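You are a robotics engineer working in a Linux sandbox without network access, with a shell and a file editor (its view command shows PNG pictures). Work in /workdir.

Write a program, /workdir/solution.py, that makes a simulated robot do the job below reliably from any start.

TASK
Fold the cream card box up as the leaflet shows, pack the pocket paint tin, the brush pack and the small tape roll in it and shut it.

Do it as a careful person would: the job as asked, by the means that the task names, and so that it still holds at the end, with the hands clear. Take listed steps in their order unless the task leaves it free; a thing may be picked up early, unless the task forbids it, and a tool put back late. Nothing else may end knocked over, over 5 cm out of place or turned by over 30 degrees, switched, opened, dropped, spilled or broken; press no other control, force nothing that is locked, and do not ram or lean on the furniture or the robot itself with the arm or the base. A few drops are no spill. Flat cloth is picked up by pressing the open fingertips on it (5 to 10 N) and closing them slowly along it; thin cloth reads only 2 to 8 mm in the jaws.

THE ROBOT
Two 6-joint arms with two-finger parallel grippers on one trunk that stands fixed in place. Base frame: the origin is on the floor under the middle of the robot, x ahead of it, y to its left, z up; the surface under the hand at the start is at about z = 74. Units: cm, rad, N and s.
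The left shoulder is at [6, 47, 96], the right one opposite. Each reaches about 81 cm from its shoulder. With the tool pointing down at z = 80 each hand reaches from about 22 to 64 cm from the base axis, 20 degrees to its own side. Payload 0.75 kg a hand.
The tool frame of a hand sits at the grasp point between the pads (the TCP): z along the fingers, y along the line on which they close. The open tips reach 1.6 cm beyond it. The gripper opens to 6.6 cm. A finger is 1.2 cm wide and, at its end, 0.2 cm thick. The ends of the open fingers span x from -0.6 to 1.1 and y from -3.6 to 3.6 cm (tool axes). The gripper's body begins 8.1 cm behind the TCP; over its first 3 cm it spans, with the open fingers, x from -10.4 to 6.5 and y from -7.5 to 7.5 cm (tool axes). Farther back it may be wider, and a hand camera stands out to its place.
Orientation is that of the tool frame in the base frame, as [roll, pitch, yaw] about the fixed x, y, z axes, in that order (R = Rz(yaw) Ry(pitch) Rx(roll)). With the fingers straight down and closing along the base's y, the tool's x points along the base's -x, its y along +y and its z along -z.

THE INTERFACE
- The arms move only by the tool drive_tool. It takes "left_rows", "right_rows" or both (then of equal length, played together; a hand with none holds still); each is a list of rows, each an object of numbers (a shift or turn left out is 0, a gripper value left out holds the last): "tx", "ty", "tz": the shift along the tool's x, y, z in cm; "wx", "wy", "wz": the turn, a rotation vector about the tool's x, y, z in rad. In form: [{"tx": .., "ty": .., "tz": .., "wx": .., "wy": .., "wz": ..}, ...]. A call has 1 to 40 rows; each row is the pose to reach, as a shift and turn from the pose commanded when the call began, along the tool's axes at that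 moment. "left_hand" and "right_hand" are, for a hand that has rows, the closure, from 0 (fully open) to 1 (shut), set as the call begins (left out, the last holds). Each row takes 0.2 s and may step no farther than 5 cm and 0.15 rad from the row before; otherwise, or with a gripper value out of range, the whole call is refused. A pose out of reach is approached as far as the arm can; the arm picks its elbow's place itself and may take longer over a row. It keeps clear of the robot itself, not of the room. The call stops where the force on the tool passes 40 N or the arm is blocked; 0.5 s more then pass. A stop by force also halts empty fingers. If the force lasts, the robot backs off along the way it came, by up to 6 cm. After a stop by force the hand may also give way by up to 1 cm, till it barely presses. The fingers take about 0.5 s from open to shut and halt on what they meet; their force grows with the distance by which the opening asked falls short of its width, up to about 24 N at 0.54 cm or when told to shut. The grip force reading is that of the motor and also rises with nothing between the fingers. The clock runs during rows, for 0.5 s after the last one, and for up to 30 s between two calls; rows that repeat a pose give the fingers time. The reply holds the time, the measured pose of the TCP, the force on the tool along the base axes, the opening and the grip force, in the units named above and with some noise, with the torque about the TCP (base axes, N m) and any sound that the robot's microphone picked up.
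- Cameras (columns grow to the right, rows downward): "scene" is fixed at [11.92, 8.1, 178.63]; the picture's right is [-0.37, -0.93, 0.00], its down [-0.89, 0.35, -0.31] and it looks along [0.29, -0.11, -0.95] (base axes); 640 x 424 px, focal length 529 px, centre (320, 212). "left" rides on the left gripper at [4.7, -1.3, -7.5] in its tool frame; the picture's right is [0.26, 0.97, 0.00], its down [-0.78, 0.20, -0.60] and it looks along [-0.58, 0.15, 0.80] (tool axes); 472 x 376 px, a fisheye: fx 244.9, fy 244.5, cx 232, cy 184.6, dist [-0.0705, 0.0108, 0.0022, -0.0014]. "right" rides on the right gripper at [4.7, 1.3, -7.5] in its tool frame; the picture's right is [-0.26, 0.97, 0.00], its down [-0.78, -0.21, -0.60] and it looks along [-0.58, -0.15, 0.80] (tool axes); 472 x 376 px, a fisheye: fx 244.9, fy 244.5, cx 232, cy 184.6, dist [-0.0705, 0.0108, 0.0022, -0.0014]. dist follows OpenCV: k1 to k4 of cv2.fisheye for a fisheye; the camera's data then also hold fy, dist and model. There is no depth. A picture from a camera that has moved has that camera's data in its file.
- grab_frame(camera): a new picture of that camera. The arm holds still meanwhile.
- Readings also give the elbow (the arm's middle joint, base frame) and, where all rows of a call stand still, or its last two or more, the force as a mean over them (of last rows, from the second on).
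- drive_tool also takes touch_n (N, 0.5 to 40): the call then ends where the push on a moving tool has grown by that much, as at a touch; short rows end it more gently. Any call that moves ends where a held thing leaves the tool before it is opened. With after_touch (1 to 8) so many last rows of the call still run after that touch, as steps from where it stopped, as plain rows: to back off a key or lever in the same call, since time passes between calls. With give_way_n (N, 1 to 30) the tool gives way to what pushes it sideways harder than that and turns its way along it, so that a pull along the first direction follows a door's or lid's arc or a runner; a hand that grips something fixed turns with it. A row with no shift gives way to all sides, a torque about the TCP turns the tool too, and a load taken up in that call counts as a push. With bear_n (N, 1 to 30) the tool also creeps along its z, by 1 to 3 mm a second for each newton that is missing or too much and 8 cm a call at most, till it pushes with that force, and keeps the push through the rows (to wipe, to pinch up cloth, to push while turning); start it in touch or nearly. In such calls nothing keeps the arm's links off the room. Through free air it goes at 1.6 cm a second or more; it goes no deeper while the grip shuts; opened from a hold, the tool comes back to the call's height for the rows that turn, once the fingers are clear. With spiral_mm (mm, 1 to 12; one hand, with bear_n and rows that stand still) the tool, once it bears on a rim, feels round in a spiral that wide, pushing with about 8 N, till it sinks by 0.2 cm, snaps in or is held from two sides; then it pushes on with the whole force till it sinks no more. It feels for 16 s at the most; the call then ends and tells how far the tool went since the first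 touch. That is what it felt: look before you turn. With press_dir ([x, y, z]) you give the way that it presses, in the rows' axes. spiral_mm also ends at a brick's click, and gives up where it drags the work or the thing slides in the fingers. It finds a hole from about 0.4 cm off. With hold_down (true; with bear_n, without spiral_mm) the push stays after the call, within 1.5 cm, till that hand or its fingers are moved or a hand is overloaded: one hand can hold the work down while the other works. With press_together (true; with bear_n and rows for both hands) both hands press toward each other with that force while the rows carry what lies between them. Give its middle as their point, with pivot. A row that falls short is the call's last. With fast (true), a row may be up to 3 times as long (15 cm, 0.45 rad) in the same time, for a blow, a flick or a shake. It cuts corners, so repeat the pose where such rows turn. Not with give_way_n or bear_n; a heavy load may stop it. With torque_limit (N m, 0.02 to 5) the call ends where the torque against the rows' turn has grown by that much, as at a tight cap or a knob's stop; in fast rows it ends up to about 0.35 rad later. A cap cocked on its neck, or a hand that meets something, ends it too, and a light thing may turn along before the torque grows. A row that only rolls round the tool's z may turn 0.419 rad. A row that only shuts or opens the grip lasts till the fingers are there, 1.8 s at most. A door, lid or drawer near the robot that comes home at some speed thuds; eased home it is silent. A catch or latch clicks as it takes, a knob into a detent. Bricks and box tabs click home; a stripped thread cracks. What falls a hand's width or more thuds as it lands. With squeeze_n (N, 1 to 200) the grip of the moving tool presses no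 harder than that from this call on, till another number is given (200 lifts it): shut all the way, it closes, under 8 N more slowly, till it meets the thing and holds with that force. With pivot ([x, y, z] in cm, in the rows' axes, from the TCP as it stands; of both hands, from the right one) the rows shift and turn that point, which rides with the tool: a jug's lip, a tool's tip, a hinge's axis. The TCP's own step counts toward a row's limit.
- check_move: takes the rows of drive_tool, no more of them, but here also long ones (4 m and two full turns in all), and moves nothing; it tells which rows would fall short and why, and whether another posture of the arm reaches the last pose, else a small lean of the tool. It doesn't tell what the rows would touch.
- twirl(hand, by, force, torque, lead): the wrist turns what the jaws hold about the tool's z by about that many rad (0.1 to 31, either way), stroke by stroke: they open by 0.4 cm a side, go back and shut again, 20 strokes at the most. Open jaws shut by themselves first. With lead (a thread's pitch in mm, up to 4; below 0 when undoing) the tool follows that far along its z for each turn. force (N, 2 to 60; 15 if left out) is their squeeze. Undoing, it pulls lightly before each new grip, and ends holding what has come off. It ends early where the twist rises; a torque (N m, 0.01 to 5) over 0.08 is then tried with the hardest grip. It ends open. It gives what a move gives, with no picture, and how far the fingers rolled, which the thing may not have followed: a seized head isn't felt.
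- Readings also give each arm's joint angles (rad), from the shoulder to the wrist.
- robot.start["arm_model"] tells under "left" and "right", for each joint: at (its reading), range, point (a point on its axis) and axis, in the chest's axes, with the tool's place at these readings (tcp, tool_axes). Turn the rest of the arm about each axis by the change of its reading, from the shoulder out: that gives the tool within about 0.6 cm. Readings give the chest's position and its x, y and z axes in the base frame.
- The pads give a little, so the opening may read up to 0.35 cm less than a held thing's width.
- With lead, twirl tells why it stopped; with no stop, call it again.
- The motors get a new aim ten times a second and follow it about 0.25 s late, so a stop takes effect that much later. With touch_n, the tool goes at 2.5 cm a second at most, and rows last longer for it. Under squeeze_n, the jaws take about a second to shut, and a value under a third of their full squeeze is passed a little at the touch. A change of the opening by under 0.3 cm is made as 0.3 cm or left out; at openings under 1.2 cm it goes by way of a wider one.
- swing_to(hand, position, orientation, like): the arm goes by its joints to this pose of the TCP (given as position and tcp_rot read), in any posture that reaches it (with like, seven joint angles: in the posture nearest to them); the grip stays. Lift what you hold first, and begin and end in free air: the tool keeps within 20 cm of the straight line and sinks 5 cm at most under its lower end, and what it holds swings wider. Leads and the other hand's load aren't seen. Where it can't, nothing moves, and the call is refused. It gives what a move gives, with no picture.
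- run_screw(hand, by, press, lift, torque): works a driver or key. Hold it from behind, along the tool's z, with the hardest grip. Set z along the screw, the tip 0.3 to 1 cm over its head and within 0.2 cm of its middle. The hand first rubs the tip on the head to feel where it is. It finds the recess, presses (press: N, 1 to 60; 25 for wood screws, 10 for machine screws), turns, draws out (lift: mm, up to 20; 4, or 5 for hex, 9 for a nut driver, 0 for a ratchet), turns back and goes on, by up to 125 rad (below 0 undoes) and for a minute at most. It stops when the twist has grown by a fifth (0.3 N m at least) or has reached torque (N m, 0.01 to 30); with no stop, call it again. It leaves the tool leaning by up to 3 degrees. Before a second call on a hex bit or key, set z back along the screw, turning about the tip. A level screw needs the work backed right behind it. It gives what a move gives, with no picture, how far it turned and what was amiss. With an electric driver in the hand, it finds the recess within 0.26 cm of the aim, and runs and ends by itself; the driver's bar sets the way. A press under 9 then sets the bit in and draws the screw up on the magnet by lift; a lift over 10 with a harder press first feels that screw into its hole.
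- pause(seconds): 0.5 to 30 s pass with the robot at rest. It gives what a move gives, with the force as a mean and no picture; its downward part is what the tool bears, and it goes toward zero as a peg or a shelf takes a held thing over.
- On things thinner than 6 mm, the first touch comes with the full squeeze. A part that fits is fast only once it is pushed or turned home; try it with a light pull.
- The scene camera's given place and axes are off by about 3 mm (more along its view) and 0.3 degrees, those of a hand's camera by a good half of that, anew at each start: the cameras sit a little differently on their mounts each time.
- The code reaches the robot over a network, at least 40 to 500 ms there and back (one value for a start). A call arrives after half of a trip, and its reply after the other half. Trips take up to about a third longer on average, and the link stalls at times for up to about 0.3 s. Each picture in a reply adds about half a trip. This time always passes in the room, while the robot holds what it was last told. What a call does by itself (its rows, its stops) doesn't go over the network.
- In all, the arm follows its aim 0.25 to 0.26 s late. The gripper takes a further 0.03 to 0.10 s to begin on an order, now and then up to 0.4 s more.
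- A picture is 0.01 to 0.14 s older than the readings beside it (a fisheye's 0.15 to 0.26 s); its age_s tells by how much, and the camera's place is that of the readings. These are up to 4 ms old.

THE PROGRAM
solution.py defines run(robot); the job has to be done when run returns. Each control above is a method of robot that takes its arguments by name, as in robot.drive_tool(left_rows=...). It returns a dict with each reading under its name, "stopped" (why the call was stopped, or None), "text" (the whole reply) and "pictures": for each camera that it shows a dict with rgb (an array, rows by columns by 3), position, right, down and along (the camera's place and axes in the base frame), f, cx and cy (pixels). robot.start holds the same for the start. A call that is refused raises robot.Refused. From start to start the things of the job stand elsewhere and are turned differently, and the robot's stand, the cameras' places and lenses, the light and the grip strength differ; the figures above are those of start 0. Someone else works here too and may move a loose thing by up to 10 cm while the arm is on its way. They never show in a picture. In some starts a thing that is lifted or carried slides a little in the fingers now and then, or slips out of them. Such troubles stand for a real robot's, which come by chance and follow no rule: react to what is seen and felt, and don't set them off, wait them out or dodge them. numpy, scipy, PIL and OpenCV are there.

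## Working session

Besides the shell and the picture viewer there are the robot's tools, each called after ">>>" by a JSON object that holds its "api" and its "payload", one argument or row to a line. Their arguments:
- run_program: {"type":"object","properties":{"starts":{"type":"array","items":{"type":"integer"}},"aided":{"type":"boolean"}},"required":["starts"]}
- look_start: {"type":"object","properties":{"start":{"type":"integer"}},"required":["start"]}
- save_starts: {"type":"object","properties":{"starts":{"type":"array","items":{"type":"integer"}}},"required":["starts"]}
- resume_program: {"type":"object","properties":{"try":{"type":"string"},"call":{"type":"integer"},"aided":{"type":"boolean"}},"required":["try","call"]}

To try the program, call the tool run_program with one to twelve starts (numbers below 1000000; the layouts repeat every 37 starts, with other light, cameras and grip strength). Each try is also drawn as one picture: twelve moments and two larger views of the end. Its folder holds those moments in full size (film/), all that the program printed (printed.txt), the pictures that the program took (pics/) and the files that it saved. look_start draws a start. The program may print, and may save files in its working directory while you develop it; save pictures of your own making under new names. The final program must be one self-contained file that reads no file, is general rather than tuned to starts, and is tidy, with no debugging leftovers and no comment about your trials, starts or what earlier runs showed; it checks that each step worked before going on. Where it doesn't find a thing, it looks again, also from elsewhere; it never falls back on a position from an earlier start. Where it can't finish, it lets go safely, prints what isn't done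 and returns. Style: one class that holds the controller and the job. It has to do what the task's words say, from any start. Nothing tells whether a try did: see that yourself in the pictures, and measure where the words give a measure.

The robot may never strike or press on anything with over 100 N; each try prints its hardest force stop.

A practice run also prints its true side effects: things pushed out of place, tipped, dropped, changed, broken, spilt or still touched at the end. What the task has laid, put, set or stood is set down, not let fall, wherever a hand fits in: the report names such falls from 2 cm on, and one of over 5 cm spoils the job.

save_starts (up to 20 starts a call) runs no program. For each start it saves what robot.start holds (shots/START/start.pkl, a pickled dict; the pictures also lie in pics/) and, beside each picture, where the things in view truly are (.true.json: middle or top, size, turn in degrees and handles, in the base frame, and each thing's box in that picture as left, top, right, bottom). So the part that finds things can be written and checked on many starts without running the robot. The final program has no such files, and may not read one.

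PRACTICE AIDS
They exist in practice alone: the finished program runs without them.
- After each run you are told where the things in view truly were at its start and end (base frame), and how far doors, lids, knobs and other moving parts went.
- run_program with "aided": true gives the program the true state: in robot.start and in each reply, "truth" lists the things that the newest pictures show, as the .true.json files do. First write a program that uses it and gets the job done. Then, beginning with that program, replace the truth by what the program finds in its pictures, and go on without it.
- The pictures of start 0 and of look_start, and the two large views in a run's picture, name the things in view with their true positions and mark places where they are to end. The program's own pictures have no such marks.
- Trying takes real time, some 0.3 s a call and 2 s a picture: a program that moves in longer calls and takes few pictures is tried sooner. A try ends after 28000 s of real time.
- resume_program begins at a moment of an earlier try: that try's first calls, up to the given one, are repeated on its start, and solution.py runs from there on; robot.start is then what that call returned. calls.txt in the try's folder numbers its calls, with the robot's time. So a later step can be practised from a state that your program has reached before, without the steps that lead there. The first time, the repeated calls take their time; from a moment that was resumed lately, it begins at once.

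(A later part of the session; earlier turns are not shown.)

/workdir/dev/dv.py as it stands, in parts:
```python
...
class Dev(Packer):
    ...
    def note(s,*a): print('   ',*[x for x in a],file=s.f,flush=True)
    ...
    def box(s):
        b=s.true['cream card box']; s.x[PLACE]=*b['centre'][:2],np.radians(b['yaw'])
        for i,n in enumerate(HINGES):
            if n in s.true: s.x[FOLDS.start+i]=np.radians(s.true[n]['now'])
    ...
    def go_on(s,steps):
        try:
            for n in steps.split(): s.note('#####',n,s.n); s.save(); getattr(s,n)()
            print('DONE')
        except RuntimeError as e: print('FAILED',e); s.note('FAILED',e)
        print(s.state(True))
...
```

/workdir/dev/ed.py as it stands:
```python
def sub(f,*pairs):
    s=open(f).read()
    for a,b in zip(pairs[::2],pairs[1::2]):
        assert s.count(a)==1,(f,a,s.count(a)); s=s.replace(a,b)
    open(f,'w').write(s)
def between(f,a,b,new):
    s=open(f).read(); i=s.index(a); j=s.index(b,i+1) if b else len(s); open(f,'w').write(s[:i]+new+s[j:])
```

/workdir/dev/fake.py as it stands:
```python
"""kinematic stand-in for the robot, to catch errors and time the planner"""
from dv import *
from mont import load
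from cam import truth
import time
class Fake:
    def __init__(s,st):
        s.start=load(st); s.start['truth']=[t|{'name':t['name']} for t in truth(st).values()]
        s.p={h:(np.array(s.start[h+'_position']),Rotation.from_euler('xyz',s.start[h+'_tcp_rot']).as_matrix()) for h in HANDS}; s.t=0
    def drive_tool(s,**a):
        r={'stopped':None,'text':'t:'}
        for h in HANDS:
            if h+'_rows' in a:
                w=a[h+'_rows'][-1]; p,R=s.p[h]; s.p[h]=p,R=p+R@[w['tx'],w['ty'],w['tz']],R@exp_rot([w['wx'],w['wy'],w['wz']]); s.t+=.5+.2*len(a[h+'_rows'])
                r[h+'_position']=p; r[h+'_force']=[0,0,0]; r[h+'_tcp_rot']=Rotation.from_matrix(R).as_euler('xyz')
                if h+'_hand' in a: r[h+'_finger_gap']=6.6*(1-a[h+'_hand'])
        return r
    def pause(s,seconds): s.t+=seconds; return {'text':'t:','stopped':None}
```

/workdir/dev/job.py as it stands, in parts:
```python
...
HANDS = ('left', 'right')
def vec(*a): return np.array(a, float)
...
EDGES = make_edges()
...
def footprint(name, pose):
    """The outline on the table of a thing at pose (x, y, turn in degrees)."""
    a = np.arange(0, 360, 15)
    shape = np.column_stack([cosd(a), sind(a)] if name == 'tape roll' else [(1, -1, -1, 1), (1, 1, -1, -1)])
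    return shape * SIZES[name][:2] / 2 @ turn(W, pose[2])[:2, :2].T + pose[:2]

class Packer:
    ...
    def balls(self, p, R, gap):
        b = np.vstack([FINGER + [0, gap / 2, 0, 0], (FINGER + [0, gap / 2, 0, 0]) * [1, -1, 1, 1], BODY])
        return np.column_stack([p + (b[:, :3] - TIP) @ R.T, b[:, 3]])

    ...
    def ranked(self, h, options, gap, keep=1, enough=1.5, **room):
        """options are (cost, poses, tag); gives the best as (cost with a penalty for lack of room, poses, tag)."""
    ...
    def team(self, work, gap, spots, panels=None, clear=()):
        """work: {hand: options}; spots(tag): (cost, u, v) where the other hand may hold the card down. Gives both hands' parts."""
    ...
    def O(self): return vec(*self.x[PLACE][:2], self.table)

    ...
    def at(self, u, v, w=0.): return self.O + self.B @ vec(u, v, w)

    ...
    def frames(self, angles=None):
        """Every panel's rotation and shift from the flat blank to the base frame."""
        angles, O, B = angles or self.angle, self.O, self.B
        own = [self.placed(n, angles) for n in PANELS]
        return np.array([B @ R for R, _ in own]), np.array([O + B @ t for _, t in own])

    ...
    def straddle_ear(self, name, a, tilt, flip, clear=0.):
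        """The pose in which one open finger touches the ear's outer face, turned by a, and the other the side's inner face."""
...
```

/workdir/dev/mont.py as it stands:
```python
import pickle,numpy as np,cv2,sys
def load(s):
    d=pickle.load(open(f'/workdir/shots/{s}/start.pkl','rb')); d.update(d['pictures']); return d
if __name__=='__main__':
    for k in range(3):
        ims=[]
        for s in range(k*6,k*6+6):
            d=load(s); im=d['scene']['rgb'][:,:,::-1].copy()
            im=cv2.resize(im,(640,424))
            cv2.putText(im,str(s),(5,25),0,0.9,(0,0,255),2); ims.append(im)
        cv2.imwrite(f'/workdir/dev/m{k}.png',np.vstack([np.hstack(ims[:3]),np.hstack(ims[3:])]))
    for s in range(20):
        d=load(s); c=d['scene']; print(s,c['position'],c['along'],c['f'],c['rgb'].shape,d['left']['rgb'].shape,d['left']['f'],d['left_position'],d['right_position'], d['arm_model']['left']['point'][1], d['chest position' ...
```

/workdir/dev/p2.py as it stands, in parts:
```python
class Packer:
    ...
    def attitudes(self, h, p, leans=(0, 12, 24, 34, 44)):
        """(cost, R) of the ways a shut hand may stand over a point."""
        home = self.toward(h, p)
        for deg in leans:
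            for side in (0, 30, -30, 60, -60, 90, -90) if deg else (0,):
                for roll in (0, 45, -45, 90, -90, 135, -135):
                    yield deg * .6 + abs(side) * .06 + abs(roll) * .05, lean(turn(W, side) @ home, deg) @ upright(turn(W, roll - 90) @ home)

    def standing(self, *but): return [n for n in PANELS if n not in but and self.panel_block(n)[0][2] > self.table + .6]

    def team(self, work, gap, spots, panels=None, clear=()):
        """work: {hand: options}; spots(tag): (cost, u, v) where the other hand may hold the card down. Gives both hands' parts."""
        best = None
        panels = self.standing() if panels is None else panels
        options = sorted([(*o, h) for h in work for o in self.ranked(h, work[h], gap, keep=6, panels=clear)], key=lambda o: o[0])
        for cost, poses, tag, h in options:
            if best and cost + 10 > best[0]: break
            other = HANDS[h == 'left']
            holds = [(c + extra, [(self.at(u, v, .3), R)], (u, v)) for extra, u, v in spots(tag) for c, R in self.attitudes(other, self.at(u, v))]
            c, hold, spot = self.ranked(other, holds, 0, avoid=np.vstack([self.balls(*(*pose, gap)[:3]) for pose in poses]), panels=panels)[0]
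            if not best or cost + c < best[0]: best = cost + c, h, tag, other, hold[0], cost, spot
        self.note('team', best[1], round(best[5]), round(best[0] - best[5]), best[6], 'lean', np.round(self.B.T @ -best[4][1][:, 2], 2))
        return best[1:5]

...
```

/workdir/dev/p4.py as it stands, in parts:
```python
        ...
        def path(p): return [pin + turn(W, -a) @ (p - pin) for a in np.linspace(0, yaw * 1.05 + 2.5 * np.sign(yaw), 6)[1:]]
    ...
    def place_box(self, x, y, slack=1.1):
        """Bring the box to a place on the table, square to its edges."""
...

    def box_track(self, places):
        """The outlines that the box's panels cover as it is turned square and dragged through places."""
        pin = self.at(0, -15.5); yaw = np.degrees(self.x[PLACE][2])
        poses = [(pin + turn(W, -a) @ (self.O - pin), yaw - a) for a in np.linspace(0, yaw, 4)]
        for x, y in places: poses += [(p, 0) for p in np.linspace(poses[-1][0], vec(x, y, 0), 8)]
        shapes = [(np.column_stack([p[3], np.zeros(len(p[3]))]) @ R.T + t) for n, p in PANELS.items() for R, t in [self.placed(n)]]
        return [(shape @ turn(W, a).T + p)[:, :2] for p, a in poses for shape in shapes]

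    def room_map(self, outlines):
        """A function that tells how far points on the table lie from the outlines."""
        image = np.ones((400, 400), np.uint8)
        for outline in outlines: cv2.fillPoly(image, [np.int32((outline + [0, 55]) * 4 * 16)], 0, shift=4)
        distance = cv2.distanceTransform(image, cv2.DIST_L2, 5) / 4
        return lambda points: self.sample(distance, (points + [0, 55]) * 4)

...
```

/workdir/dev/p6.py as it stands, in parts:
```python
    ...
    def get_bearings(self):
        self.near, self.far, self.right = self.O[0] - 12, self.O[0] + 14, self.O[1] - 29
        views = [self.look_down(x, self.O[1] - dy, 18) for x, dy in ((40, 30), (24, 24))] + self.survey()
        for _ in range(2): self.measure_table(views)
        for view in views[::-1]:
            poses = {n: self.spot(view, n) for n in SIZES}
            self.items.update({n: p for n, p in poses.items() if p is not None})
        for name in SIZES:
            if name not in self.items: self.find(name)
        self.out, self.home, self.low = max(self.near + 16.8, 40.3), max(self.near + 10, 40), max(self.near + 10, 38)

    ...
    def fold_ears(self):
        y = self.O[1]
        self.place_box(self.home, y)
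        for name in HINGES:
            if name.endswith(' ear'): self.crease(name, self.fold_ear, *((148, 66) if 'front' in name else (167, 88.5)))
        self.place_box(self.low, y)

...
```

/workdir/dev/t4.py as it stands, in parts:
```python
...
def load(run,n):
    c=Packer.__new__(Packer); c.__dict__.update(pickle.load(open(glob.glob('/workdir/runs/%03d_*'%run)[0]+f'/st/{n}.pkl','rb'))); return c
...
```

```bash
cd /workdir/dev; cat > t20.py <<'EOF'
from fake import *
import os,sys
os.chdir('/tmp')
class R0: pass
def state(run,call):
    st=pickle.load(open(f'/workdir/runs/{run}/st/{call}.pkl','rb')); c=Dev.__new__(Dev); c.__dict__.update(st); c.note=lambda *a:print('    ',*a); return c
if __name__=='__main__':
  for run,call in (('046_start13',222),('046_start10',340),('046_start3',418),('046_start5',512)):
    c=state(run,call); c.box(); print(run,c.O,c.last['t'])
    if run.endswith('13'):
      for name in ('near front ear','far back ear'):
        for tilt in (0,25):
          for a in (-38,0,45,90,130,167):
            p,R=c.straddle_ear(name,a,tilt,1); print(name,tilt,a,c.B.T@(p-R[:,1]*3.3-c.O),c.B.T@(p+R[:,1]*3.3-c.O),c.B.T@R[:,2])
    for name in HINGES:
        if name.endswith(' ear'):
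            t=time.time(); to=148 if 'front' in name else 167
            options = [(tilt * .6, [c.straddle_ear(name,a,tilt,flip) for a in np.linspace(-38,to,5)], (tilt, flip)) for tilt in (0, 10, 18, 25, 32) for flip in (1, -1)]
            r=c.team(dict.fromkeys(HANDS, options), 6.6, c.any_spots); print(name,r[1],round(time.time()-t,1))
EOF
python3 t20.py
```

```text
046_start13 [39.4  1.1 74. ] 485.5
near front ear 0 -38 [-12.26 -10.12   3.  ] [-8.36 -4.8   3.  ] [ 0.  0. -1.]
near front ear 0 0 [-10.22 -11.62   3.  ] [-8.27 -5.32  3.  ] [ 0.  0. -1.]
near front ear 0 45 [ -7.07 -11.28   3.  ] [-8.09 -4.76  3.  ] [ 0.  0. -1.]
near front ear 0 90 [-5.07 -8.36  2.15] [-7.5  -2.23  2.15] [ 0.  0. -1.]
near front ear 0 130 [-5.57 -5.72  1.3 ] [-6.72  0.78  1.3 ] [ 0.  0. -1.]
near front ear 0 167 [-7.18 -4.29  1.3 ] [-7.01  2.31  1.3 ] [ 0.  0. -1.]
near front ear 25 -38 [-11.93 -10.38   3.  ] [-7.61 -5.39  3.  ] [ 0.32 -0.28 -0.91]
near front ear 25 0 [ -9.69 -11.62   3.  ] [-7.28 -5.48  3.  ] [ 0.39 -0.15 -0.91]
near front ear 25 45 [ -6.7  -10.91   3.  ] [-7.07 -4.32  3.  ] [ 0.42  0.02 -0.91]
near front ear 25 90 [-5.07 -8.06  2.15] [-6.16 -1.55  2.15] [ 0.42  0.07 -0.91]
near front ear 25 130 [-4.7  -6.74  1.3 ] [-4.88 -0.15  1.3 ] [ 0.42  0.01 -0.91]
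near front ear 25 167 [-5.23 -4.74  1.3 ] [-4.97  1.86  1.3 ] [ 0.42 -0.02 -0.91]
far back ear 0 -38 [12.26 10.12  3.  ] [8.36 4.8  3.  ] [ 0.  0. -1.]
far back ear 0 0 [10.22 11.62  3.  ] [8.27 5.32 3.  ] [ 0.  0. -1.]
far back ear 0 45 [ 7.07 11.28  3.  ] [8.09 4.76 3.  ] [ 0.  0. -1.]
far back ear 0 90 [5.07 8.36 2.15] [7.5  2.23 2.15] [ 0.  0. -1.]
far back ear 0 130 [5.57 5.72 1.3 ] [ 6.72 -0.78  1.3 ] [ 0.  0. -1.]
far back ear 0 167 [7.18 4.29 1.3 ] [ 7.01 -2.31  1.3 ] [ 0.  0. -1.]
far back ear 25 -38 [12.97  9.58  3.  ] [8.47 4.75 3.  ] [ 0.31 -0.29 -0.91]
far back ear 25 0 [11.16 11.62  3.  ] [8.38 5.64 3.  ] [ 0.38 -0.18 -0.91]
far back ear 25 45 [ 7.78 11.98  3.  ] [8.32 5.4  3.  ] [ 0.42  0.03 -0.91]
far back ear 25 90 [5.06 9.32 2.15] [8.   3.41 2.15] [ 0.38  0.19 -0.91]
far back ear 25 130 [5.62 5.67 1.3 ] [ 7.09 -0.77  1.3 ] [ 0.41  0.09 -0.91]
far back ear 25 167 [7.29 4.26 1.3 ] [ 7.12 -2.33  1.3 ] [ 0.42 -0.01 -0.91]
     team right 0 13 (4, 4) lean [0.07 0.2  0.98]
near front ear (0, -1) 1.8
     team left 0 13 (4, -4) lean [ 0.07 -0.2   0.98]
near back ear (0, 1) 1.8
     team right 19 27 (0, 16) lean [0. 0. 1.]
far front ear (25, 1) 5.0
     team left 15 22 (-4, -4) lean [-0.12 -0.17  0.98]
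far back ear (10, -1) 4.7
046_start10 [40.9  8.1 74. ] 631.7
     team right 13 5 (4, 4) lean [0. 0. 1.]
near front ear (18, 1) 9.9
     team left 0 24 (4, -4) lean [-0.09 -0.55  0.83]
near back ear (0, 1) 4.3
     team right 316 25 (0, 16) lean [0. 0. 1.]
far front ear (32, 1) 1.7
     team left 0 14 (-4, -4) lean [-0.11 -0.17  0.98]
far back ear (0, -1) 0.6
046_start3 [39.5  3.4 74. ] 736.0
     team right 0 13 (4, 4) lean [0.07 0.2  0.98]
near front ear (0, -1) 1.8
     team left 0 18 (4, -4) lean [-0.04 -0.2   0.98]
near back ear (0, 1) 2.6
     team right 35 25 (0, 16) lean [0. 0. 1.]
far front ear (32, 1) 3.3
     team left 6 22 (-4, -4) lean [-0.12 -0.17  0.98]
far back ear (10, -1) 4.8
046_start5 [40.1  6.4 74. ] 959.7
     team right 8 10 (4, 4) lean [0. 0. 1.]
near front ear (10, -1) 8.2
     team left 0 18 (4, -4) lean [-0.03 -0.41  0.91]
near back ear (0, 1) 3.2
     team right 202 25 (0, 16) lean [0. 0. 1.]
far front ear (32, 1) 4.7
     team left 5 16 (-4, -4) lean [-0.09 -0.19  0.98]
far back ear (0, -1) 1.7
```

```bash
cd /workdir/dev; cat > t21.py <<'EOF'
from t20 import *
c=state('046_start13',222); c.box(); c.x[PLACE][2]=0; c.blocks=c.blocks[1:]
for name in HINGES:
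  if name.endswith(' ear'):
    to=148 if 'front' in name else 167; O=c.O
    base = [(tilt * .6, [c.straddle_ear(name,a,tilt,flip) for a in np.linspace(-38,to,5)], (tilt, flip)) for tilt in (-10,0, 10, 18, 25, 32) for flip in (1, -1)]
    print(name)
    for x in (32,34,36,38,40):
        row=''
        for y in range(0,19,2):
            d=vec(x,y,74)-O
            opts=[(abs(k),[(p+d,R) for p,R in poses],t) for k,poses,t in base]
            b=min([(c.ranked(h,opts,6.6)[0][0],h) for h in HANDS]); row+=f'{b[0]:5.0f}{b[1][0]}'
        print(x,row)
EOF
python3 t21.py; grep -h "room\|table" ../runs/046*/log.txt | cut -c1-200
```

```text
near front ear
32    47r   47l   47l   47l   47l   47l   47l   47l   47l   47l
34     6r    6r    6l    6l    6l    6l    6l    6l    6l    6l
36     0r    0r    0l    0l    0l    0l    0l    0l    0l    0l
38     0r    0r    0l    0l    0l    0l    0l    0l    0l    0l
40     0r    0r    0l    0l    0l    0l    0l    0l    0l    0l
near back ear
32    47l   47l   47l   47l   47l   47l   47l   47l   47l   47l
34     6l    6l    6l    6l    6l    6l    6l    6l    6l    6l
36     0l    0l    0l    0l    0l    0l    0l    0l    0l    0l
38     0l    0l    0l    0l    0l    0l    0l    0l    0l    0l
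40     0l    0l    0l    0l    0l    0l    0l    0l    0l    0l
far front ear
32     0r    4r   11r   23r   17l    0l    0l    0l    0l    0l
34     0r    6r   17r   31r   89l   13l    0l    0l    0l    0l
36     6r   12r   24r   46r  148r   71l   11l    0l    0l    0l
38    11r   19r   33r  106r  214r  166l   52l   10l    0l    0l
40    15r   27r   55r  155r  284r  263l  152l   43l   11l    0l
far back ear
32     0l    0l    0l    0l    0l    0l    0l    0l    0l    0l
34     6l    0l    0l    0l    0l    0l    0l    0l    0l    0l
36     6l    5l    0l    0l    0l    0l    0l    0l    0l    0l
38    11l    6l    4l    0l    0l    0l    0l    0l    0l    0l
40    16l   11l    6l    4l    0l    0l    0l    0l    0l    0l
    table [ 30.  -22.   70.   -6.8]
    table [ 30.  -22.   70.   -6.8]
    room 8 [('brush pack', array([ 50. , -14.5,   0. ])), ('paint tin', array([ 38.5, -18.5,   0. ]))]
    room 8 [('paint tin', array([ 38.5, -18.5,   0. ]))]
    room 8 [('paint tin', array([ 38.5, -18.5,   0. ]))]
    room 8 [('paint tin', array([ 39. , -18.5,   0. ]))]
    room 8 []
    table [ 20.4 -36.8  59.6 -20.4]
    table [ 20.4 -36.8  59.6 -32.4]
    room 0.6999999999999176 []
    table [ 20.8 -22.   60.  -16.8]
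    table [ 20.4 -22.   59.2 -16.8]
    room 3 [('brush pack', array([ 49.9, -19.5,   0. ])), ('tape roll', array([ 24.9, -15.5,   0. ]))]
    room 3 [('tape roll', array([ 24.9, -15.5,   0. ]))]
    room 3 []
    table [ 25.6 -22.   65.2  -6. ]
    table [ 25.6 -22.   65.2  -6. ]
    room 6 [('paint tin', array([ 57.1, -14. ,   0. ])), ('brush pack', array([ 47.1, -19.5,   0. ]))]
    room 6 [('brush pack', array([ 47.1, -19.5,   0. ]))]
    room 6 []
```

```bash
cd /workdir/dev; cat t18.py; timeout 550 python3 t18.py 2>&1 | cut -c1-200 | tail -50
```

```text
from fake import *
import os,time
os.chdir('/tmp')
TAB={0:(20.5,-27),1:(20.5,-27),2:(20.5,-27),3:(20.5,-22),4:(20.5,-27),5:(25.5,-22),6:(25.5,-27),7:(20.5,-17),8:(20.5,-27),9:(25.5,-22),10:(30.5,-22),11:(20.5,-27),12:(20.5,-37),13:(20.5,-37),14:(20.5,-27),15:(25.5,-17),16:(20.5,-32),17:(20.5,-27),18:(25.5,-32),19:(30.5,-32)}
for s in range(20):
    r=Fake(s); c=Dev(r); c.box(); t=truth(s); c.near,c.right=TAB[s]; c.far=c.near+39
    c.items={n:vec(*t[TN[n]]['centre'][:2],t[TN[n]]['yaw']*(n[0]!='t')) for n in SIZES}
    out,home=max(c.near+16.8,38),max(c.near+10,38); t0=time.time()
    y,moves=c.plan_room((out,home)); m=f'{s} {TAB[s]} y={y} {time.time()-t0:.1f}s'
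    for n,p in moves:
        t0=time.time(); cost=c.ranked('right',c.grasps(n,p,2.4),SIZES[n][1]+.8,enough=.6,items=set(c.items)-{n})[0][0]
        m+=f' | {n[:5]} {c.items[n][:2].round()}->{p[:2]} c{cost:.0f} {time.time()-t0:.1f}s'; c.items[n]=p
    clear = [y + 11.8 for name, pose in c.items.items() for x, y in footprint(name, pose) if abs(x - home) < 13]
    c.x[PLACE]=home,min(max(c.right + 10.5, -7, *clear),y),0
    for i,n in enumerate(HINGES):
        if n in('front','rim','inner','near','far') or 'ear' in n[4:]: c.x[FOLDS.start+i]=np.pi/2
    m+=f' || pack y={c.O[1]:.1f}'
    for n in SIZES:
        u,v,yaw=BERTHS[n]; to=vec(*c.at(u,v-2*(n[0]=='b'))[:2],yaw); t0=time.time()
        m+=' %.0f(%.0fs)'%(c.ranked('right',c.grasps(n,to,6),SIZES[n][1]+.8,enough=.6,panels=c.standing(),items=set(c.items)-{n})[0][0],time.time()-t0); c.items[n]=vec(*c.at(u,v)[:2],yaw)
    print(m)
0 (20.5, -27) y=4 0.4s | brush [ 38. -21.]->[ 38.5 -22. ] c1 0.0s || pack y=-4.1 0(0s) 5(0s) 0(0s)
1 (20.5, -27) y=3 0.8s | paint [ 35. -21.]->[ 35.  -23.5] c1 0.0s | tape  [ 50. -10.]->[ 56.  -12.5] c5 0.3s || pack y=-7.0 1(0s) 2(0s) 5(0s)
2 (20.5, -27) y=4 0.5s | brush [ 40. -17.]->[ 40. -22.] c1 0.0s || pack y=-3.6 0(0s) 1(0s) 0(0s)
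3 (20.5, -22) y=3 0.9s | brush [34. -6.]->[ 48.  -19.5] c0 0.0s | tape  [ 34. -15.]->[ 25.  -15.5] c0 0.1s || pack y=-1.2 0(0s) 23(0s) 0(0s)
4 (20.5, -27) y=6 0.7s | brush [ 42. -20.]->[ 42.5 -20. ] c1 0.0s || pack y=-1.6 0(0s) 201(0s) 0(0s)
5 (25.5, -22) y=6 1.2s | paint [ 53. -10.]->[ 57.5 -15. ] c11 0.1s | brush [35. -9.]->[ 46. -19.] c0 0.0s || pack y=-2.5 0(0s) 7(0s) 0(0s)
6 (25.5, -27) y=3 0.8s | brush [ 49. -20.]->[ 49.  -19.5] c1 0.0s | tape  [ 36. -17.]->[ 31.  -20.5] c0 0.1s || pack y=-6.0 0(0s) 7(0s) 0(0s)
7 (20.5, -17) y=10 1.9s | brush [34.  1.]->[ 28.  -12.5] c0 0.0s | tape  [38. -9.]->[ 45.  -13.5] c0 0.1s | paint [53. -8.]->[53.  -8.5] c11 0.0s || pack y=5.6 20(0s) 7(0s) 5(0s)
8 (20.5, -27) y=5 0.6s | paint [ 49. -17.]->[ 48.5 -18. ] c1 0.0s || pack y=-2.4 2(0s) 2(0s) 0(0s)
9 (25.5, -22) y=6 1.1s | brush [ 47. -13.]->[ 46.5 -18.5] c2 0.0s | tape  [ 35. -14.]->[ 31.  -17.5] c0 0.1s || pack y=-3.1 0(0s) 5(0s) 0(0s)
10 (30.5, -22) y=8 1.3s | brush [50. -9.]->[ 50.5 -14.5] c2 0.0s | paint [60. -8.]->[ 39.  -18.5] c136 0.2s || pack y=-1.0 5(0s) 2(0s) 5(0s)
11 (20.5, -27) y=4 0.5s | brush [ 40. -15.]->[ 40.5 -22. ] c1 0.0s || pack y=-6.8 0(0s) 12(0s) 0(0s)
12 (20.5, -37) y=0.5 0.4s | paint [ 41. -30.]->[ 40.5 -29.5] c1 0.0s || pack y=-7.0 2(0s) 2(0s) 0(0s)
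13 (20.5, -37) y=0.5 0.1s || pack y=-7.0 1(0s) 6(0s) 0(0s)
14 (20.5, -27) y=7 0.7s | paint [ 36. -15.]->[ 36.5 -19.5] c1 0.0s || pack y=3.0 12(0s) 2(0s) 5(0s)
15 (25.5, -17) y=12 1.9s | paint [38. -8.]->[ 46.  -12.5] c2 0.0s | brush [57. -3.]->[ 57.5 -14.5] c238 0.2s || pack y=1.6 5(0s) 2(0s) 2(0s)
16 (20.5, -32) y=7 0.5s || pack y=-1.5 2(0s) 0(0s) 0(0s)
17 (20.5, -27) y=3 0.7s | brush [ 45. -19.]->[ 46. -22.] c1 0.0s | tape  [ 35. -15.]->[ 31.  -20.5] c0 0.1s || pack y=-6.1 0(0s) 2(0s) 0(0s)
18 (25.5, -32) y=4 0.2s || pack y=-7.0 6(0s) 18(0s) 0(0s)
19 (30.5, -32) y=7 0.3s || pack y=-1.8 5(0s) 1(0s) 0(0s)
```

```bash
cd /workdir/dev; cat > e2.py <<'EOF'
from ed import sub, between
sub('p2.py', """    def team(self, work, gap, spots, panels=None, clear=()):
        \"\"\"work: {hand: options}; spots(tag): (cost, u, v) where the other hand may hold the card down. Gives both hands' parts.\"\"\"
        best = None
        panels = self.standing() if panels is None else panels
        options = sorted([(*o, h) for h in work for o in self.ranked(h, work[h], gap, keep=6, panels=clear)], key=lambda o: o[0])
""", """    def team(self, work, gap, spots):
        \"\"\"work: {hand: options}; spots(tag): (cost, u, v) where the other hand may hold the card down. Gives both hands' parts.\"\"\"
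        best, panels = None, self.standing()
        options = sorted([(*o, h) for h in work for o in self.ranked(h, work[h], gap, keep=6)], key=lambda o: o[0])
        if options[0][0] > 36: self.relocate(work, gap, options[0][0])
""")
sub('p2.py', "for extra, u, v in spots(tag) for c, R in self.attitudes(other, self.at(u, v))]", "for extra, u, v in spots(tag) if self.at(u, v)[0] > self.near + 2\n                     for c, R in self.attitudes(other, self.at(u, v))]")
sub('p4.py', "    def box_track(", '''    def relocate(self, work, gap, cost):
        """If there is a free place where the work on the box is much better within reach, bring the box there and begin the step anew."""
        room = self.room_map([footprint(n, p) for n, p in self.items.items() if n not in self.packed])
        Rs, ts = self.frames(); rim = (np.einsum('nij,nj->ni', Rs[EDGES[0]], EDGES[1]) + ts[EDGES[0]])[:, :2]
        best = cost - 16, None
        for x, y in itertools.product(np.arange(max(self.near + 7.5, 34), self.far - 15, 2), np.arange(max(self.right + 10, -8), self.right + 43, 2)):
            d = vec(x, y, self.table) - self.O; far = np.linalg.norm(d)
            if far < 1.5 or far > 13 or min(room(rim + d[:2] * t).min() for t in (.3, .6, 1)) < min(1.2, room(rim).min() - .1): continue
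            for h in work:
                options = [(c + far, [(p + d, *rest) for p, *rest in poses], None) for c, poses, _ in work[h] if c + far < best[0]
                           and all(p[2] > self.table + 1.2 or p[0] + d[0] - 3.3 * abs(R[0, 1]) > self.near + 1 for p, R, *_ in poses)]
                best = min([best] + [(c, (x, y)) for c, *_ in self.ranked(h, options, gap)], key=lambda b: b[0])
        self.note('relocate', round(cost), best)
        if best[1]:
            self.place_box(*best[1])
            raise InterruptedError('the box has been brought into reach')

    def box_track(''')
sub('p6.py', "self.out, self.home, self.low = max(self.near + 16.8, 40.3), max(self.near + 10, 40), max(self.near + 10, 38)", "self.out, self.home, self.low = max(self.near + 16.8, 40.3), max(self.near + 7.5, 36), max(self.near + 10, 38)")
sub('p6.py', """        y = self.O[1]
        self.place_box(self.home, y)
""", """        y = self.O[1]; self.home = max(self.near + 7.5, 36)
        self.place_box(self.home, y)
""")
EOF
python3 e2.py; ./mk; cat > ../solution.py <<'EOF'
import sys; sys.path.insert(0,'/workdir/dev')
from dv import *
def run(robot):
    c=Dev(robot,[('046_start13',222),('046_start10',340),('046_start3',418),('046_start5',512)]); c.digits=0; c.go_on('fold_ears fold_front')
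EOF
cat > t22.py <<'EOF'
from t20 import *
c=state('046_start10',340); c.box(); c.place_box=lambda *a:print(a)
name='far front ear'; to=148;t=time.time()
options = [(tilt * .6, [c.straddle_ear(name,a,tilt,flip) for a in np.linspace(-38,to,5)], (tilt, flip)) for tilt in (0, 10, 18, 25, 32) for flip in (1, -1)]
try: r=c.team(dict.fromkeys(HANDS, options), 6.6, c.any_spots)
except InterruptedError as e: print(e,time.time()-t)
EOF
python3 t22.py
```

```text
     relocate 316 (np.float64(8.6005813756978), (np.float64(37.50000000000002), np.float64(16.0)))
(np.float64(37.50000000000002), np.float64(16.0))
the box has been brought into reach 0.39098358154296875
```

>>> {"api": "resume_program", "payload": {
  "try": "046_start13",
  "call": 222,
  "aided": true
}}

```text
start 13: the program ran to its end; ended at 1184 s after 303 calls; force stops 2, the hardest at 57 N; side effects: none; picture: runs/047_start13/film.png
truly, at the start (base frame, cm): cream card box middle [39.9, 2.0, 74.1], turned 0.0 degrees; pocket paint tin middle [62.4, -29.0, 74.8], turned -166.0 degrees; cream card box inside top [39.9, 2.2, 74.3], turned 0.0 degrees; brush pack middle [41.8, -26.2, 74.8], turned 32.0 degrees; small tape roll middle [28.0, -22.1, 74.9], turned 157.0 degrees; cream card box left side middle [28.8, 2.1, 74.1], turned to 0.0 degrees (shut 90.0, open 0.0); cream card box front wall middle [39.9, -8.6, 74.1], turned to -0.0 degrees (shut 90.0, open 0.0); cream card box back wall middle [39.9, 12.7, 74.1], turned to -0.0 degrees (shut 90.0, open 0.0); cream card box left front ear middle [28.8, -8.7, 74.1], turned to -0.0 degrees (shut 90.0, open 0.0); cream card box left back ear middle [28.8, 12.7, 74.1], turned to 0.0 degrees (shut 90.0, open 0.0); cream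 card box wall top middle [39.9, -11.4, 74.1], turned to -0.0 degrees (shut 90.0, open 0.0); cream card box right side middle [51.0, 2.0, 74.1], turned to 0.0 degrees (shut 90.0, open 0.0); cream card box inner wall middle [39.9, -14.1, 74.1], turned to 0.0 degrees (shut 90.0, open 0.0); cream card box right front ear middle [51.0, -8.7, 74.1], turned to -0.0 degrees (shut 90.0, open 0.0); cream card box right back ear middle [51.0, 12.6, 74.1], turned to 0.0 degrees (shut 90.0, open 0.0); cream card box lid middle [40.0, 22.8, 74.1], turned to 0.0 degrees (shut 90.0, open 0.0)
truly, at the end (base frame, cm): cream card box middle [38.2, 0.0, 74.2], turned 4.0 degrees; pocket paint tin middle [62.4, -29.0, 74.8], turned -166.0 degrees; cream card box inside top [38.2, 0.2, 74.3], turned 4.0 degrees; brush pack middle [41.8, -26.2, 74.8], turned 32.0 degrees; small tape roll middle [28.0, -22.1, 74.9], turned 157.0 degrees; cream card box lid flap middle [36.2, 30.3, 74.1], turned to 0.0 degrees (shut 90.0, open 0.0); grey paint pot middle [30.5, 43.8, 75.2], turned 90.0 degrees; violet paint pot middle [37.1, 43.8, 75.2], turned 90.0 degrees; cream card box left lid wing middle [26.7, 20.3, 74.2], turned to 0.0 degrees (shut 90.0, open 0.0); cream card box lid middle [36.8, 20.7, 74.2], turned to -0.0 degrees (shut 90.0, open 0.0); cream card box wall top middle [38.8, -7.8, 79.0], turned to 92.6 degrees (shut 90.0, open 0.0); ochre paint pot middle [43.7, 43.8, 75.2], turned 90.0 degrees; black paint pot middle [30.5, 50.2, 75.2], turned 90.0 degrees; cream card box front wall middle [38.8, -8.1, 76.6], turned to 89.4 degrees (shut 90.0, open 0.0); cream card box inner wall middle [38.7, -7.4, 76.6], turned to 86.5 degrees (shut 90.0, open 0.0); lemon yellow paint pot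 middle [37.1, 50.2, 75.2], turned 90.0 degrees
truly, parts that move: cream card box left side turns from 90 (shut) to 0 (open) degrees: 0 at the start, 0 to 158.5 on the way, 89.7 at the end; cream card box front wall turns from 90 (shut) to 0 (open) degrees: -0 at the start, -0 to 90.6 on the way, 89.4 at the end; cream card box back wall turns from 90 (shut) to 0 (open) degrees: -0 at the start, -1.2 to -0 on the way, 0 at the end; cream card box left front ear turns from 90 (shut) to 0 (open) degrees: -0 at the start, -70.7 to 148.1 on the way, 89.6 at the end; cream card box left back ear turns from 90 (shut) to 0 (open) degrees: 0 at the start, -70.7 to 159.1 on the way, 92.7 at the end; cream card box wall top turns from 90 (shut) to 0 (open) degrees: -0 at the start, -1 to 94 on the way, 92.6 at the end; cream card box right side turns from 90 (shut) to 0 (open) degrees: 0 at the start, 0 to 156.1 on the way, 91.5 at the end; cream card box inner wall turns from 90 (shut) to 0 (open) degrees: 0 at the start, 0 to 126.6 on the way, 86.5 at the end
('046_start13', 222)
DONE
N=90.0 fr=89.0 nf=90.0 nb=93.0 rim=93.0 F=92.0 in=86.0 ff=90.0 fb=96.0 B=38.2,0.0,0.1/4/0
```

```bash
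cd /workdir/dev; ./ls_ 047
```

```text
/workdir/runs/047_start13
 [fold_ears]
0 move -> N=93 nf=-38 nb=-38 F=93 ff=-36 fb=-32 B=36.8,1.2,0.1/2/0
240 near front ear -> N=82 nf=86 B=36.7,1.3,0.1/2/0
261 near back ear -> N=77 nb=93 B=36.4,1,0.1/2/0
282 far front ear -> F=82 ff=82 B=36.4,1.5,0.1/3/0
303 far back ear -> F=76 fb=97 B=36.1,1,0.1/3/0
324 move -> B=37.7,0.9,0/2/0 [fold_front]
342 front wall {BACK OFF stopped in row 12 (right hand): the force on the tool passed } {gauge left [-0.02 0.13 -0.19 -1.75 -0.73 0.04]} {gauge right [-0.22 0.21 0.15 0.93 -0.56 0.05]} -> fb=96 B=38.2,0.5,0/2/0
369 front wall {BACK OFF stopped in row 12 (left hand): the force on the tool passed i} {gauge left [-0.03 -0.05 -1.74 -2.04 -1.03 -0.07]} {gauge right [ 0.01 0.01 0.01 1.31 -0.6 -0. ]} -> B=38.3,0.4,0.1/2/0
397 front wall -> F=92 B=38.2,0.3,0/2/0
418 front wall -> N=80 fr=50 rim=1 F=87 in=51 ff=84 B=38.3,0.3,0.1/4/0
459 front wall -> F=92 ff=88 B=38.2,0.1,0/4/0
480 front wall -> N=90 fr=89 nf=90 rim=93 in=86 ff=90 B=38.2,0,0.1/4/0
```

```bash
cd /workdir/dev; W=210 ./lq 047_start13 240 262;  sed 's/np.float64//g; s/\.0\b//g' ../runs/047_start13/log.txt | awk '/^#[0-9]/{n=substr($1,2)+0} (n>=342&&n<=352)||(n>=369&&n<=380)||(n>=397&&n<=412)' | cut -c1-190 | grep -v "pic\|wait"; W=200 ./lq 047_start13 418 530
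```

```text
/workdir/runs/047_start13
    STATE N=93 nf=-38 nb=-38 F=93 ff=-36 fb=-32 B=36.8,1.2,0.1/2/0
    == folding the near front ear panel
    team right 0 13 (4, 4) lean [0.08 0.19 0.98]
    near front ear (0, -1)
#251  r -6.4,-1.9,1.4 e0.1,-0.3,0.1 F-6,-12,2 g6.6 | N=84 nf=148
#252 wait | N=83
#253  r -6.9,-7.2,3 e0.1,0.1,0 F7,10,-4 g6.6 | N=82 nf=86
    STATE N=82 nf=86 nb=-38 F=93 ff=-36 fb=-32 B=36.7,1.3,0.1/2/0
    == folding the near back ear panel
    team left 0 13 (4, -4) lean [ 0.07 -0.2   0.98]
    near back ear (0, 1)
    STATE N=77 nf=86 nb=93 F=76 ff=82 fb=97 B=37.7,0.9,0/2/0
    ##### fold_front 342
    == folding the front wall
    team left 0 5 (4, -4) lean [0. 0. 1.]
#343  r 3.9,-4.1,7.7 e-0.1,-0.1,-0.1 F-4,-3,1 g4 | 
#346  r 3.9,-4,7.7 e-0.1,-0,-0.1 F-13,-15,0 g0 | 
#347  r 4,-3.9,2.4 e0,0.1,0.1 F3,3,3 g0 | 
#348  r 4,-4,1.2 e0,0,0.1 F2,4,3 g0 | 
#349  r 3.9,-4.1,0.3 e-0.1,-0.1,0 F-12,-14,10 g0 | B=37.8,0.9,0/2/0
#350  r 3.9,-4.1,0.3 e-0.1,-0.1,0 F-5,-6,24 g0 | 
#351  l -10.7,2.4,9.8 e1.2,6.4,7.3 F4,-10,-1 g0 | fb=96 B=38.2,0.4,0.1/2/0 left hand out of reach, approached as far as the arm can: row 11 (row 11: the arm would meet the other arm; short b
    BACK OFF stopped in row 12 (right hand): the force on the tool passed its limit at 40 N (the readings are from after the stop); the commanded pose is now the measured one
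#352  r 4.3,-3.8,1.3 e0.2,0.4,0.7 F5,6,-5 g1.2 | B=38.2,0.5,0/2/0
    STATE N=77 nf=86 nb=93 F=76 ff=82 fb=96 B=38.2,0.5,0/2/0
    == folding the front wall
    team left 0 4 (4, -4) lean [0. 0. 1.]
#370  r 3.9,-4,7.7 e-0.1,-0,-0.1 F-6,-8,1 g4 | 
#373  r 4,-3.9,7.7 e0,0.1,-0.1 F-3,-3,-3 g0 | 
#374  r 4,-3.9,2.4 e0,0.1,0.1 F3,3,3 g0 | 
#375  r 4,-3.8,1.2 e0,0.2,0.1 F-7,-7,2 g0 | 
#376  r 4,-3.8,0.3 e0,0.2,0 F-3,-3,7 g0 | 
#377  r 4,-3.8,0.3 e0,0.2,-0 F-3,-1,22 g0 | 
#378  l -10.8,2.7,9 e1.1,6.7,6.5 F4,-11,-2 g0 | B=38.3,0.4,0.1/2/0 left hand out of reach, approached as far as the arm can: row 11 (row 11: the arm would meet the other arm; short by 3.7 cm
    BACK OFF stopped in row 12 (left hand): the force on the tool passed its limit at 57 N (the readings are from after the stop); the commanded pose is now the measured one
#379  r 4.3,-3.6,1.3 e0.2,0.3,0.7 F-2,-2,-4 g1.2 | 
#380  r 4.3,-3.7,8.2 e0.1,0.3,0.6 F-0,-0,-6 g1.2 | 
    STATE N=77 nf=86 nb=93 F=76 ff=82 fb=96 B=38.3,0.4,0.1/2/0
    == folding the front wall
    team left 7 7 (-4, 0) lean [0. 0. 1.]
#398  r -4.3,-0,7.5 e-0.3,-0,-0.3 F-4,-5,2 g4 | 
#401  r -3.9,0.2,7.7 e0.1,0.2,-0.1 F-0,-3,-4 g0 | 
#402  r -4.1,0.1,2.3 e-0.1,0.1,-0 F2,4,2 g0 | 
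#403  r -4.1,0.1,1 e-0.1,0.1,-0.1 F0,3,3 g0 | 
#404  r -4.1,0.1,0.3 e-0.1,0.1,0 F3,7,15 g0 | B=38.3,0.4,0/2/0
#405  r -4.2,0.1,0.3 e-0.2,0.1,0 F4,8,25 g0 | 
#406  l 12.1,3.8,2.5 e-0,0.1,-0 F-10,11,3 g0 | 
#407  l 9.8,4.1,3.8 e0.6,0.3,0 F17,-13,-5 g0 | F=92
#409  l 11.2,3.9,3 e-0.1,0.1,-0.1 F-10,11,1 g0 | 
#410  l -6.9,33.7,17.3 e0.2,0.4,0.3 F6,-5,-0 g0 | 
#411  l -7,33.6,17.1 e0.1,0.3,0.1 F-0,2,4 g6.6 | 
#412  r -4,-0,1.2 e-0,-0,-0.1 F-1,-2,-5 g0 | B=38.2,0.3,0/2/0
/workdir/runs/047_start13
    STATE N=77 nf=86 nb=93 F=92 ff=82 fb=96 B=38.2,0.3,0/2/0
    == folding the front wall
    team right 0 17 (0, 5.5) lean [0.09 0.19 0.98]
    inner 0 0 [10]
#435  r 0.3,-14.6,2.4 e0.4,0.1,0.2 F-6,-23,-2 g6.6 | rim=10 in=11 B=38.4,0.3,0/3/0
#436 wait | rim=12 in=13 B=38.4,0.4,0/3/0
#437  r 0.5,-13.6,4.1 e0.6,0.7,1.1 F-3,-12,0 g6.6 | rim=15 in=30 B=38.5,0.4,0/3/0
#438 wait | rim=13 in=38
#439  r 0.2,-12.5,5.1 e0.3,1,1.1 F-1,-2,-4 g6.6 | fr=1 rim=-1 in=18
#446  r 0.4,-14.4,3.3 e0.3,-0.5,0.2 F-4,-11,4 g3.4 | fr=3 rim=12 in=42 B=38.5,0.3,0/4/0
#447  r 0.2,-3.3,6.2 e0.1,0.4,1.2 F0,2,11 g3.3 | N=78 fr=90 nf=91 rim=8 F=87 in=81 ff=90
#448 wait | N=80 nf=90 rim=9 in=93 B=38.5,0.2,0/4/0
#449  r 0.1,-10.4,7.4 e0,0.3,0.3 F8,10,-3 g3.3 | fr=50 nf=86 rim=1 in=51 ff=84
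    STATE N=80 fr=50 nf=86 nb=93 rim=1 F=87 in=51 ff=84 fb=96 B=38.3,0.3,0.1/4/0
    == folding the front wall
    team left 7 7 (-4, 0) lean [0. 0. 1.]
#469  l 9.8,4.1,4 e0.5,0.4,0.2 F15,-13,-5 g0 | F=92 ff=89
#471  l 11.4,3.8,3.1 e0,0,-0 F-10,11,2 g0 | ff=88
    STATE N=80 fr=50 nf=86 nb=93 rim=1 F=92 in=51 ff=88 fb=96 B=38.2,0.1,0/4/0
    == folding the front wall
    team right 2 17 (0, 5.5) lean [0.09 0.19 0.98]
    best left 16
    ridge -1.5 7 [-0.17 -0.65 -0.74] [ 0.  0. -1.]
#493  r -1.4,-7.2,5.8 e0.1,-0.1,0.2 F-8,-9,3 g4.3 | fr=90 nf=91 rim=7 in=78 ff=90
#494  r -1.3,-6.8,4.8 e0.2,-0.2,0.2 F-7,-9,6 g3.8 | fr=91 rim=10 in=93
#495  r -1.3,-6.7,4.4 e0.2,0,0.5 F-1,-2,11 g3.5 | N=81 fr=90 rim=11 in=100
#496  r -1.3,-6.7,4.1 e0.2,0.2,0.7 F-6,-6,8 g3.2 | N=82 in=107
#497  r -1.4,-6.9,3.9 e0.1,0.3,0.9 F-7,-8,12 g2.7 | N=83 nf=90 in=116
#498  r -1.3,-7,3.7 e0.2,0.4,1 F-9,-9,13 g2.4 | N=84 rim=15 in=121
#499  r -1.3,-7.2,3.6 e0.2,0.4,1.1 F-7,-7,13 g1.9 | N=86 rim=20 in=127
#500  r -1.2,-7.3,3.1 e0.3,0.4,1.8 F-3,-3,21 g1.7 | rim=30 in=126
#501  r -1.1,-7.6,2.5 e0.4,0.2,1.2 F-7,-8,16 g1.2 | N=87 rim=48 in=124
#502  r -1.1,-7.6,2.2 e0.4,0.2,0.9 F2,1,10 g1.2 | N=88 rim=51 in=122
    pinch 1.23
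#503  l 0.1,5.5,1.4 e0.1,-0,-0 F0,-1,-5 g0 | rim=52
#506  l 7,-7.3,5.3 e0,0.2,0 F-3,6,15 g0 | bk=-1 rim=58 in=118 B=38.2,0.1,0.1/4/1
#507 wait | rim=61 B=38.3,0.1,0.2/3/1
#508  l 7,-7.2,5.2 e0,0.3,-0.1 F-10,11,23 g0 | bk=-0 rim=69 in=111 B=38.3,0.1,0.1/4/0
#509 wait | rim=70 in=110
#510  l 7,-7.2,5.2 e0,0.3,-0.1 F10,-9,30 g0 | rim=71 in=109
#511 wait | N=89 rim=82 in=98 B=38.2,0,0.1/4/0 heard: click, click
#512  r -1.5,-7.7,1.4 e-0,0.1,0.1 F-7,-9,2 g1.3 | rim=91 in=89
#513  l 7,-7,4.9 e0,0.5,-0.3 F-8,9,28 g0 | N=90 rim=94 in=87
#515  r -1.5,-7.6,1.4 e0,0.1,0.1 F9,9,-4 g3 | in=86
#516  l 7.3,-7.5,8.6 e0.3,0.1,0.3 F7,-6,-4 g0 | fr=89 rim=93
    STATE N=90 fr=89 nf=90 nb=93 rim=93 F=92 in=86 ff=90 fb=96 B=38.2,0,0.1/4/0
```

```bash
cd /workdir/dev; grep -h "^#351\|^#378" ../runs/047_start13/log.txt | cut -c100-400; cat > t23.py <<'EOF'
from t20 import *
for run,call in (('047_start13',351),('047_start13',378),('046_start5',425),('046_start5',427)):
    c=state(run,call)
    b={h:c.balls(*c.tip(h),c.gap(h)) for h in HANDS}
    D=np.linalg.norm(b['left'][:,None,:3]-b['right'][:,:3],axis=2)-b['left'][:,None,3]-b['right'][:,3]
    for k in np.argsort(D.ravel())[:3]: i,j=np.unravel_index(k,D.shape); print(run,call,D[i,j].round(1),'left',i,'right',j)
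    for h in HANDS: p,R=c.tip(h); print(h,p,'x',R[:,0],'z',R[:,2],c.last[h+'_elbow'])
print(np.c_[np.arange(10,10+len(BODY)),BODY])
EOF
python3 t23.py; grep -n "meet the other" ../runs/047_start13/calls.txt | cut -c1-600 | head; sed -n 351,352p ../runs/047_start13/calls.txt | cut -c1-300
```

```text
ch, approached as far as the arm can: row 11 (row 11: the arm would meet the other arm; short by 3.6 cm and 0. the right forearm leant on something, up to 21 N stopped in row 12 (right hand): the force on the tool passed its limit at 40 N (the readings are from after the stop); the command
oached as far as the arm can: row 11 (row 11: the arm would meet the other arm; short by 3.7 cm and 0. the right forearm leant on something, up to 5 N stopped in row 12 (left hand): the force on the tool passed its limit at 57 N (the readings are from after the stop); the commande
047_start13 351 4.8 left 21 right 23
047_start13 351 6.0 left 13 right 23
047_start13 351 6.4 left 21 right 22
left [26.91  2.96 83.83] x [-0.45  0.89  0.02] z [-0.    0.02 -1.  ] [14.81, 27.2, 117.61]
right [41.96 -3.2  74.33] x [-1.   -0.09  0.01] z [-0.01  0.   -1.  ] [24.31, -24.78, 106.4]
047_start13 378 4.8 left 21 right 23
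047_start13 378 6.0 left 21 right 22
047_start13 378 6.1 left 13 right 23
left [27.3   2.85 83.01] x [-0.45  0.89  0.03] z [-0.01  0.03 -1.  ] [15.22, 26.81, 117.02]
right [42.48 -3.3  74.34] x [-1.   -0.08  0.01] z [-0.01  0.01 -1.  ] [24.5, -25.0, 106.29]
046_start5 425 -0.7 left 19 right 3
046_start5 425 0.5 left 19 right 4
046_start5 425 0.5 left 19 right 2
left [46.77  9.28 74.41] x [-0.99 -0.02  0.16] z [-0.15 -0.14 -0.98] [28.12, 28.8, 106.79]
right [38.09  8.19 77.54] x [-0.04  0.98  0.18] z [ 0.2   0.19 -0.96] [19.8, -21.39, 105.5]
046_start5 427 -0.8 left 19 right 3
046_start5 427 0.4 left 19 right 4
046_start5 427 0.4 left 19 right 2
left [46.8   9.29 74.41] x [-0.99 -0.03  0.16] z [-0.15 -0.14 -0.98] [28.12, 28.8, 106.79]
right [38.24  8.22 77.55] x [-0.05  0.98  0.18] z [ 0.2   0.19 -0.96] [19.8, -21.39, 105.5]
[[ 10.   -1.2  -5.4 -10.5   2.3]
 [ 11.   -1.2  -1.8 -10.5   2.3]
 [ 12.   -1.2   1.8 -10.5   2.3]
 [ 13.   -1.2   5.4 -10.5   2.3]
 [ 14.    1.2  -5.4 -10.5   2.3]
 [ 15.    1.2  -1.8 -10.5   2.3]
 [ 16.    1.2   1.8 -10.5   2.3]
 [ 17.    1.2   5.4 -10.5   2.3]
 [ 18.    5.    1.   -8.    1.7]
 [ 19.    5.   -1.   -8.    1.7]
 [ 20.   -4.5   0.  -12.5   2.4]
 [ 21.   -8.    0.  -11.3   3.1]
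 [ 22.    0.    0.  -15.    3.6]
 [ 23.    0.    0.  -20.    4. ]]
351 784.2 s drive_tool
352 786.2 s drive_tool
```

```bash
cd /workdir/dev; grep -n "balls(" p*.py | cut -c1-190; tail -2 ../runs/047_start13/calls.txt; tail -3 ../runs/047_start13/log.txt | cut -c1-100; python3 -c "
from t20 import *
c=state('047_start13',351); a=c.arm['left']; print(a['point'],a['tcp'],a['range'])"
```

```text
p2.py:151:        other = self.hand_balls(HANDS[h == 'left'])
p2.py:192:    def balls(self, p, R, gap):
p2.py:196:    def arm_balls(self, h):
p2.py:200:    def hand_balls(self, h): return self.balls(*self.goal[h], self.gap(h))
p2.py:213:        b = np.stack([self.balls(*(*pose, gap)[:3]) for pose in poses])
p2.py:255:            c, hold, spot = self.ranked(other, holds, 0, avoid=np.vstack([self.balls(*(*pose, gap)[:3]) for pose in poses]), panels=panels)[0]
p3.py:48:        view['robot'] = np.vstack([self.hand_balls(h)[:10] * [1, 1, 1, 1.15] if h == name else np.vstack([self.hand_balls(h), self.arm_balls(h)]) for h in HANDS])
p3.py:243:            self.travel(h, *self.ranked(h, options, 6.6, avoid=self.hand_balls(HANDS[h == 'left']))[0][1][0], grip=6.6)
p4.py:14:            balls = self.hand_balls(HANDS[h == 'left']) if avoid is None else avoid
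p4.py:29:        _, p, S = self.presser(['left'], spots, path, self.balls(pin, R, 0))
p5.py:119:        w, S = self.best(other, presses, 0, avoid=self.balls(*pinch(u, R), 1.5), panels=['near', 'far']); self.note('ridge', u, w, np.round(self.B.T @ S[:, 2], 2), np.round(self.B.
524 1182.8 s grab_frame
525 1183.4 s grab_frame
#524  pic left | 
#525  pic right | 
    STATE N=90.0 fr=89.0 nf=90.0 nb=93.0 rim=93.0 F=92.0 in=86.0 ff=90.0 fb=96.0 B=38.2,0.0,0.1/4/0
[[  5.99  47.01  91.19]
 [  5.99  47.01  96.  ]
 [ 19.47  25.91 113.57]
 [ 30.18   9.15 115.68]
 [ 35.53   0.77 116.73]
 [ 35.44   0.92 106.26]] [35.36  1.04 96.76] [[-3.05  3.05]
 [-1.82  1.22]
 [ 0.03  3.11]
 [-3.05  3.05]
 [-1.83  2.2 ]
 [-3.05  3.05]]
```

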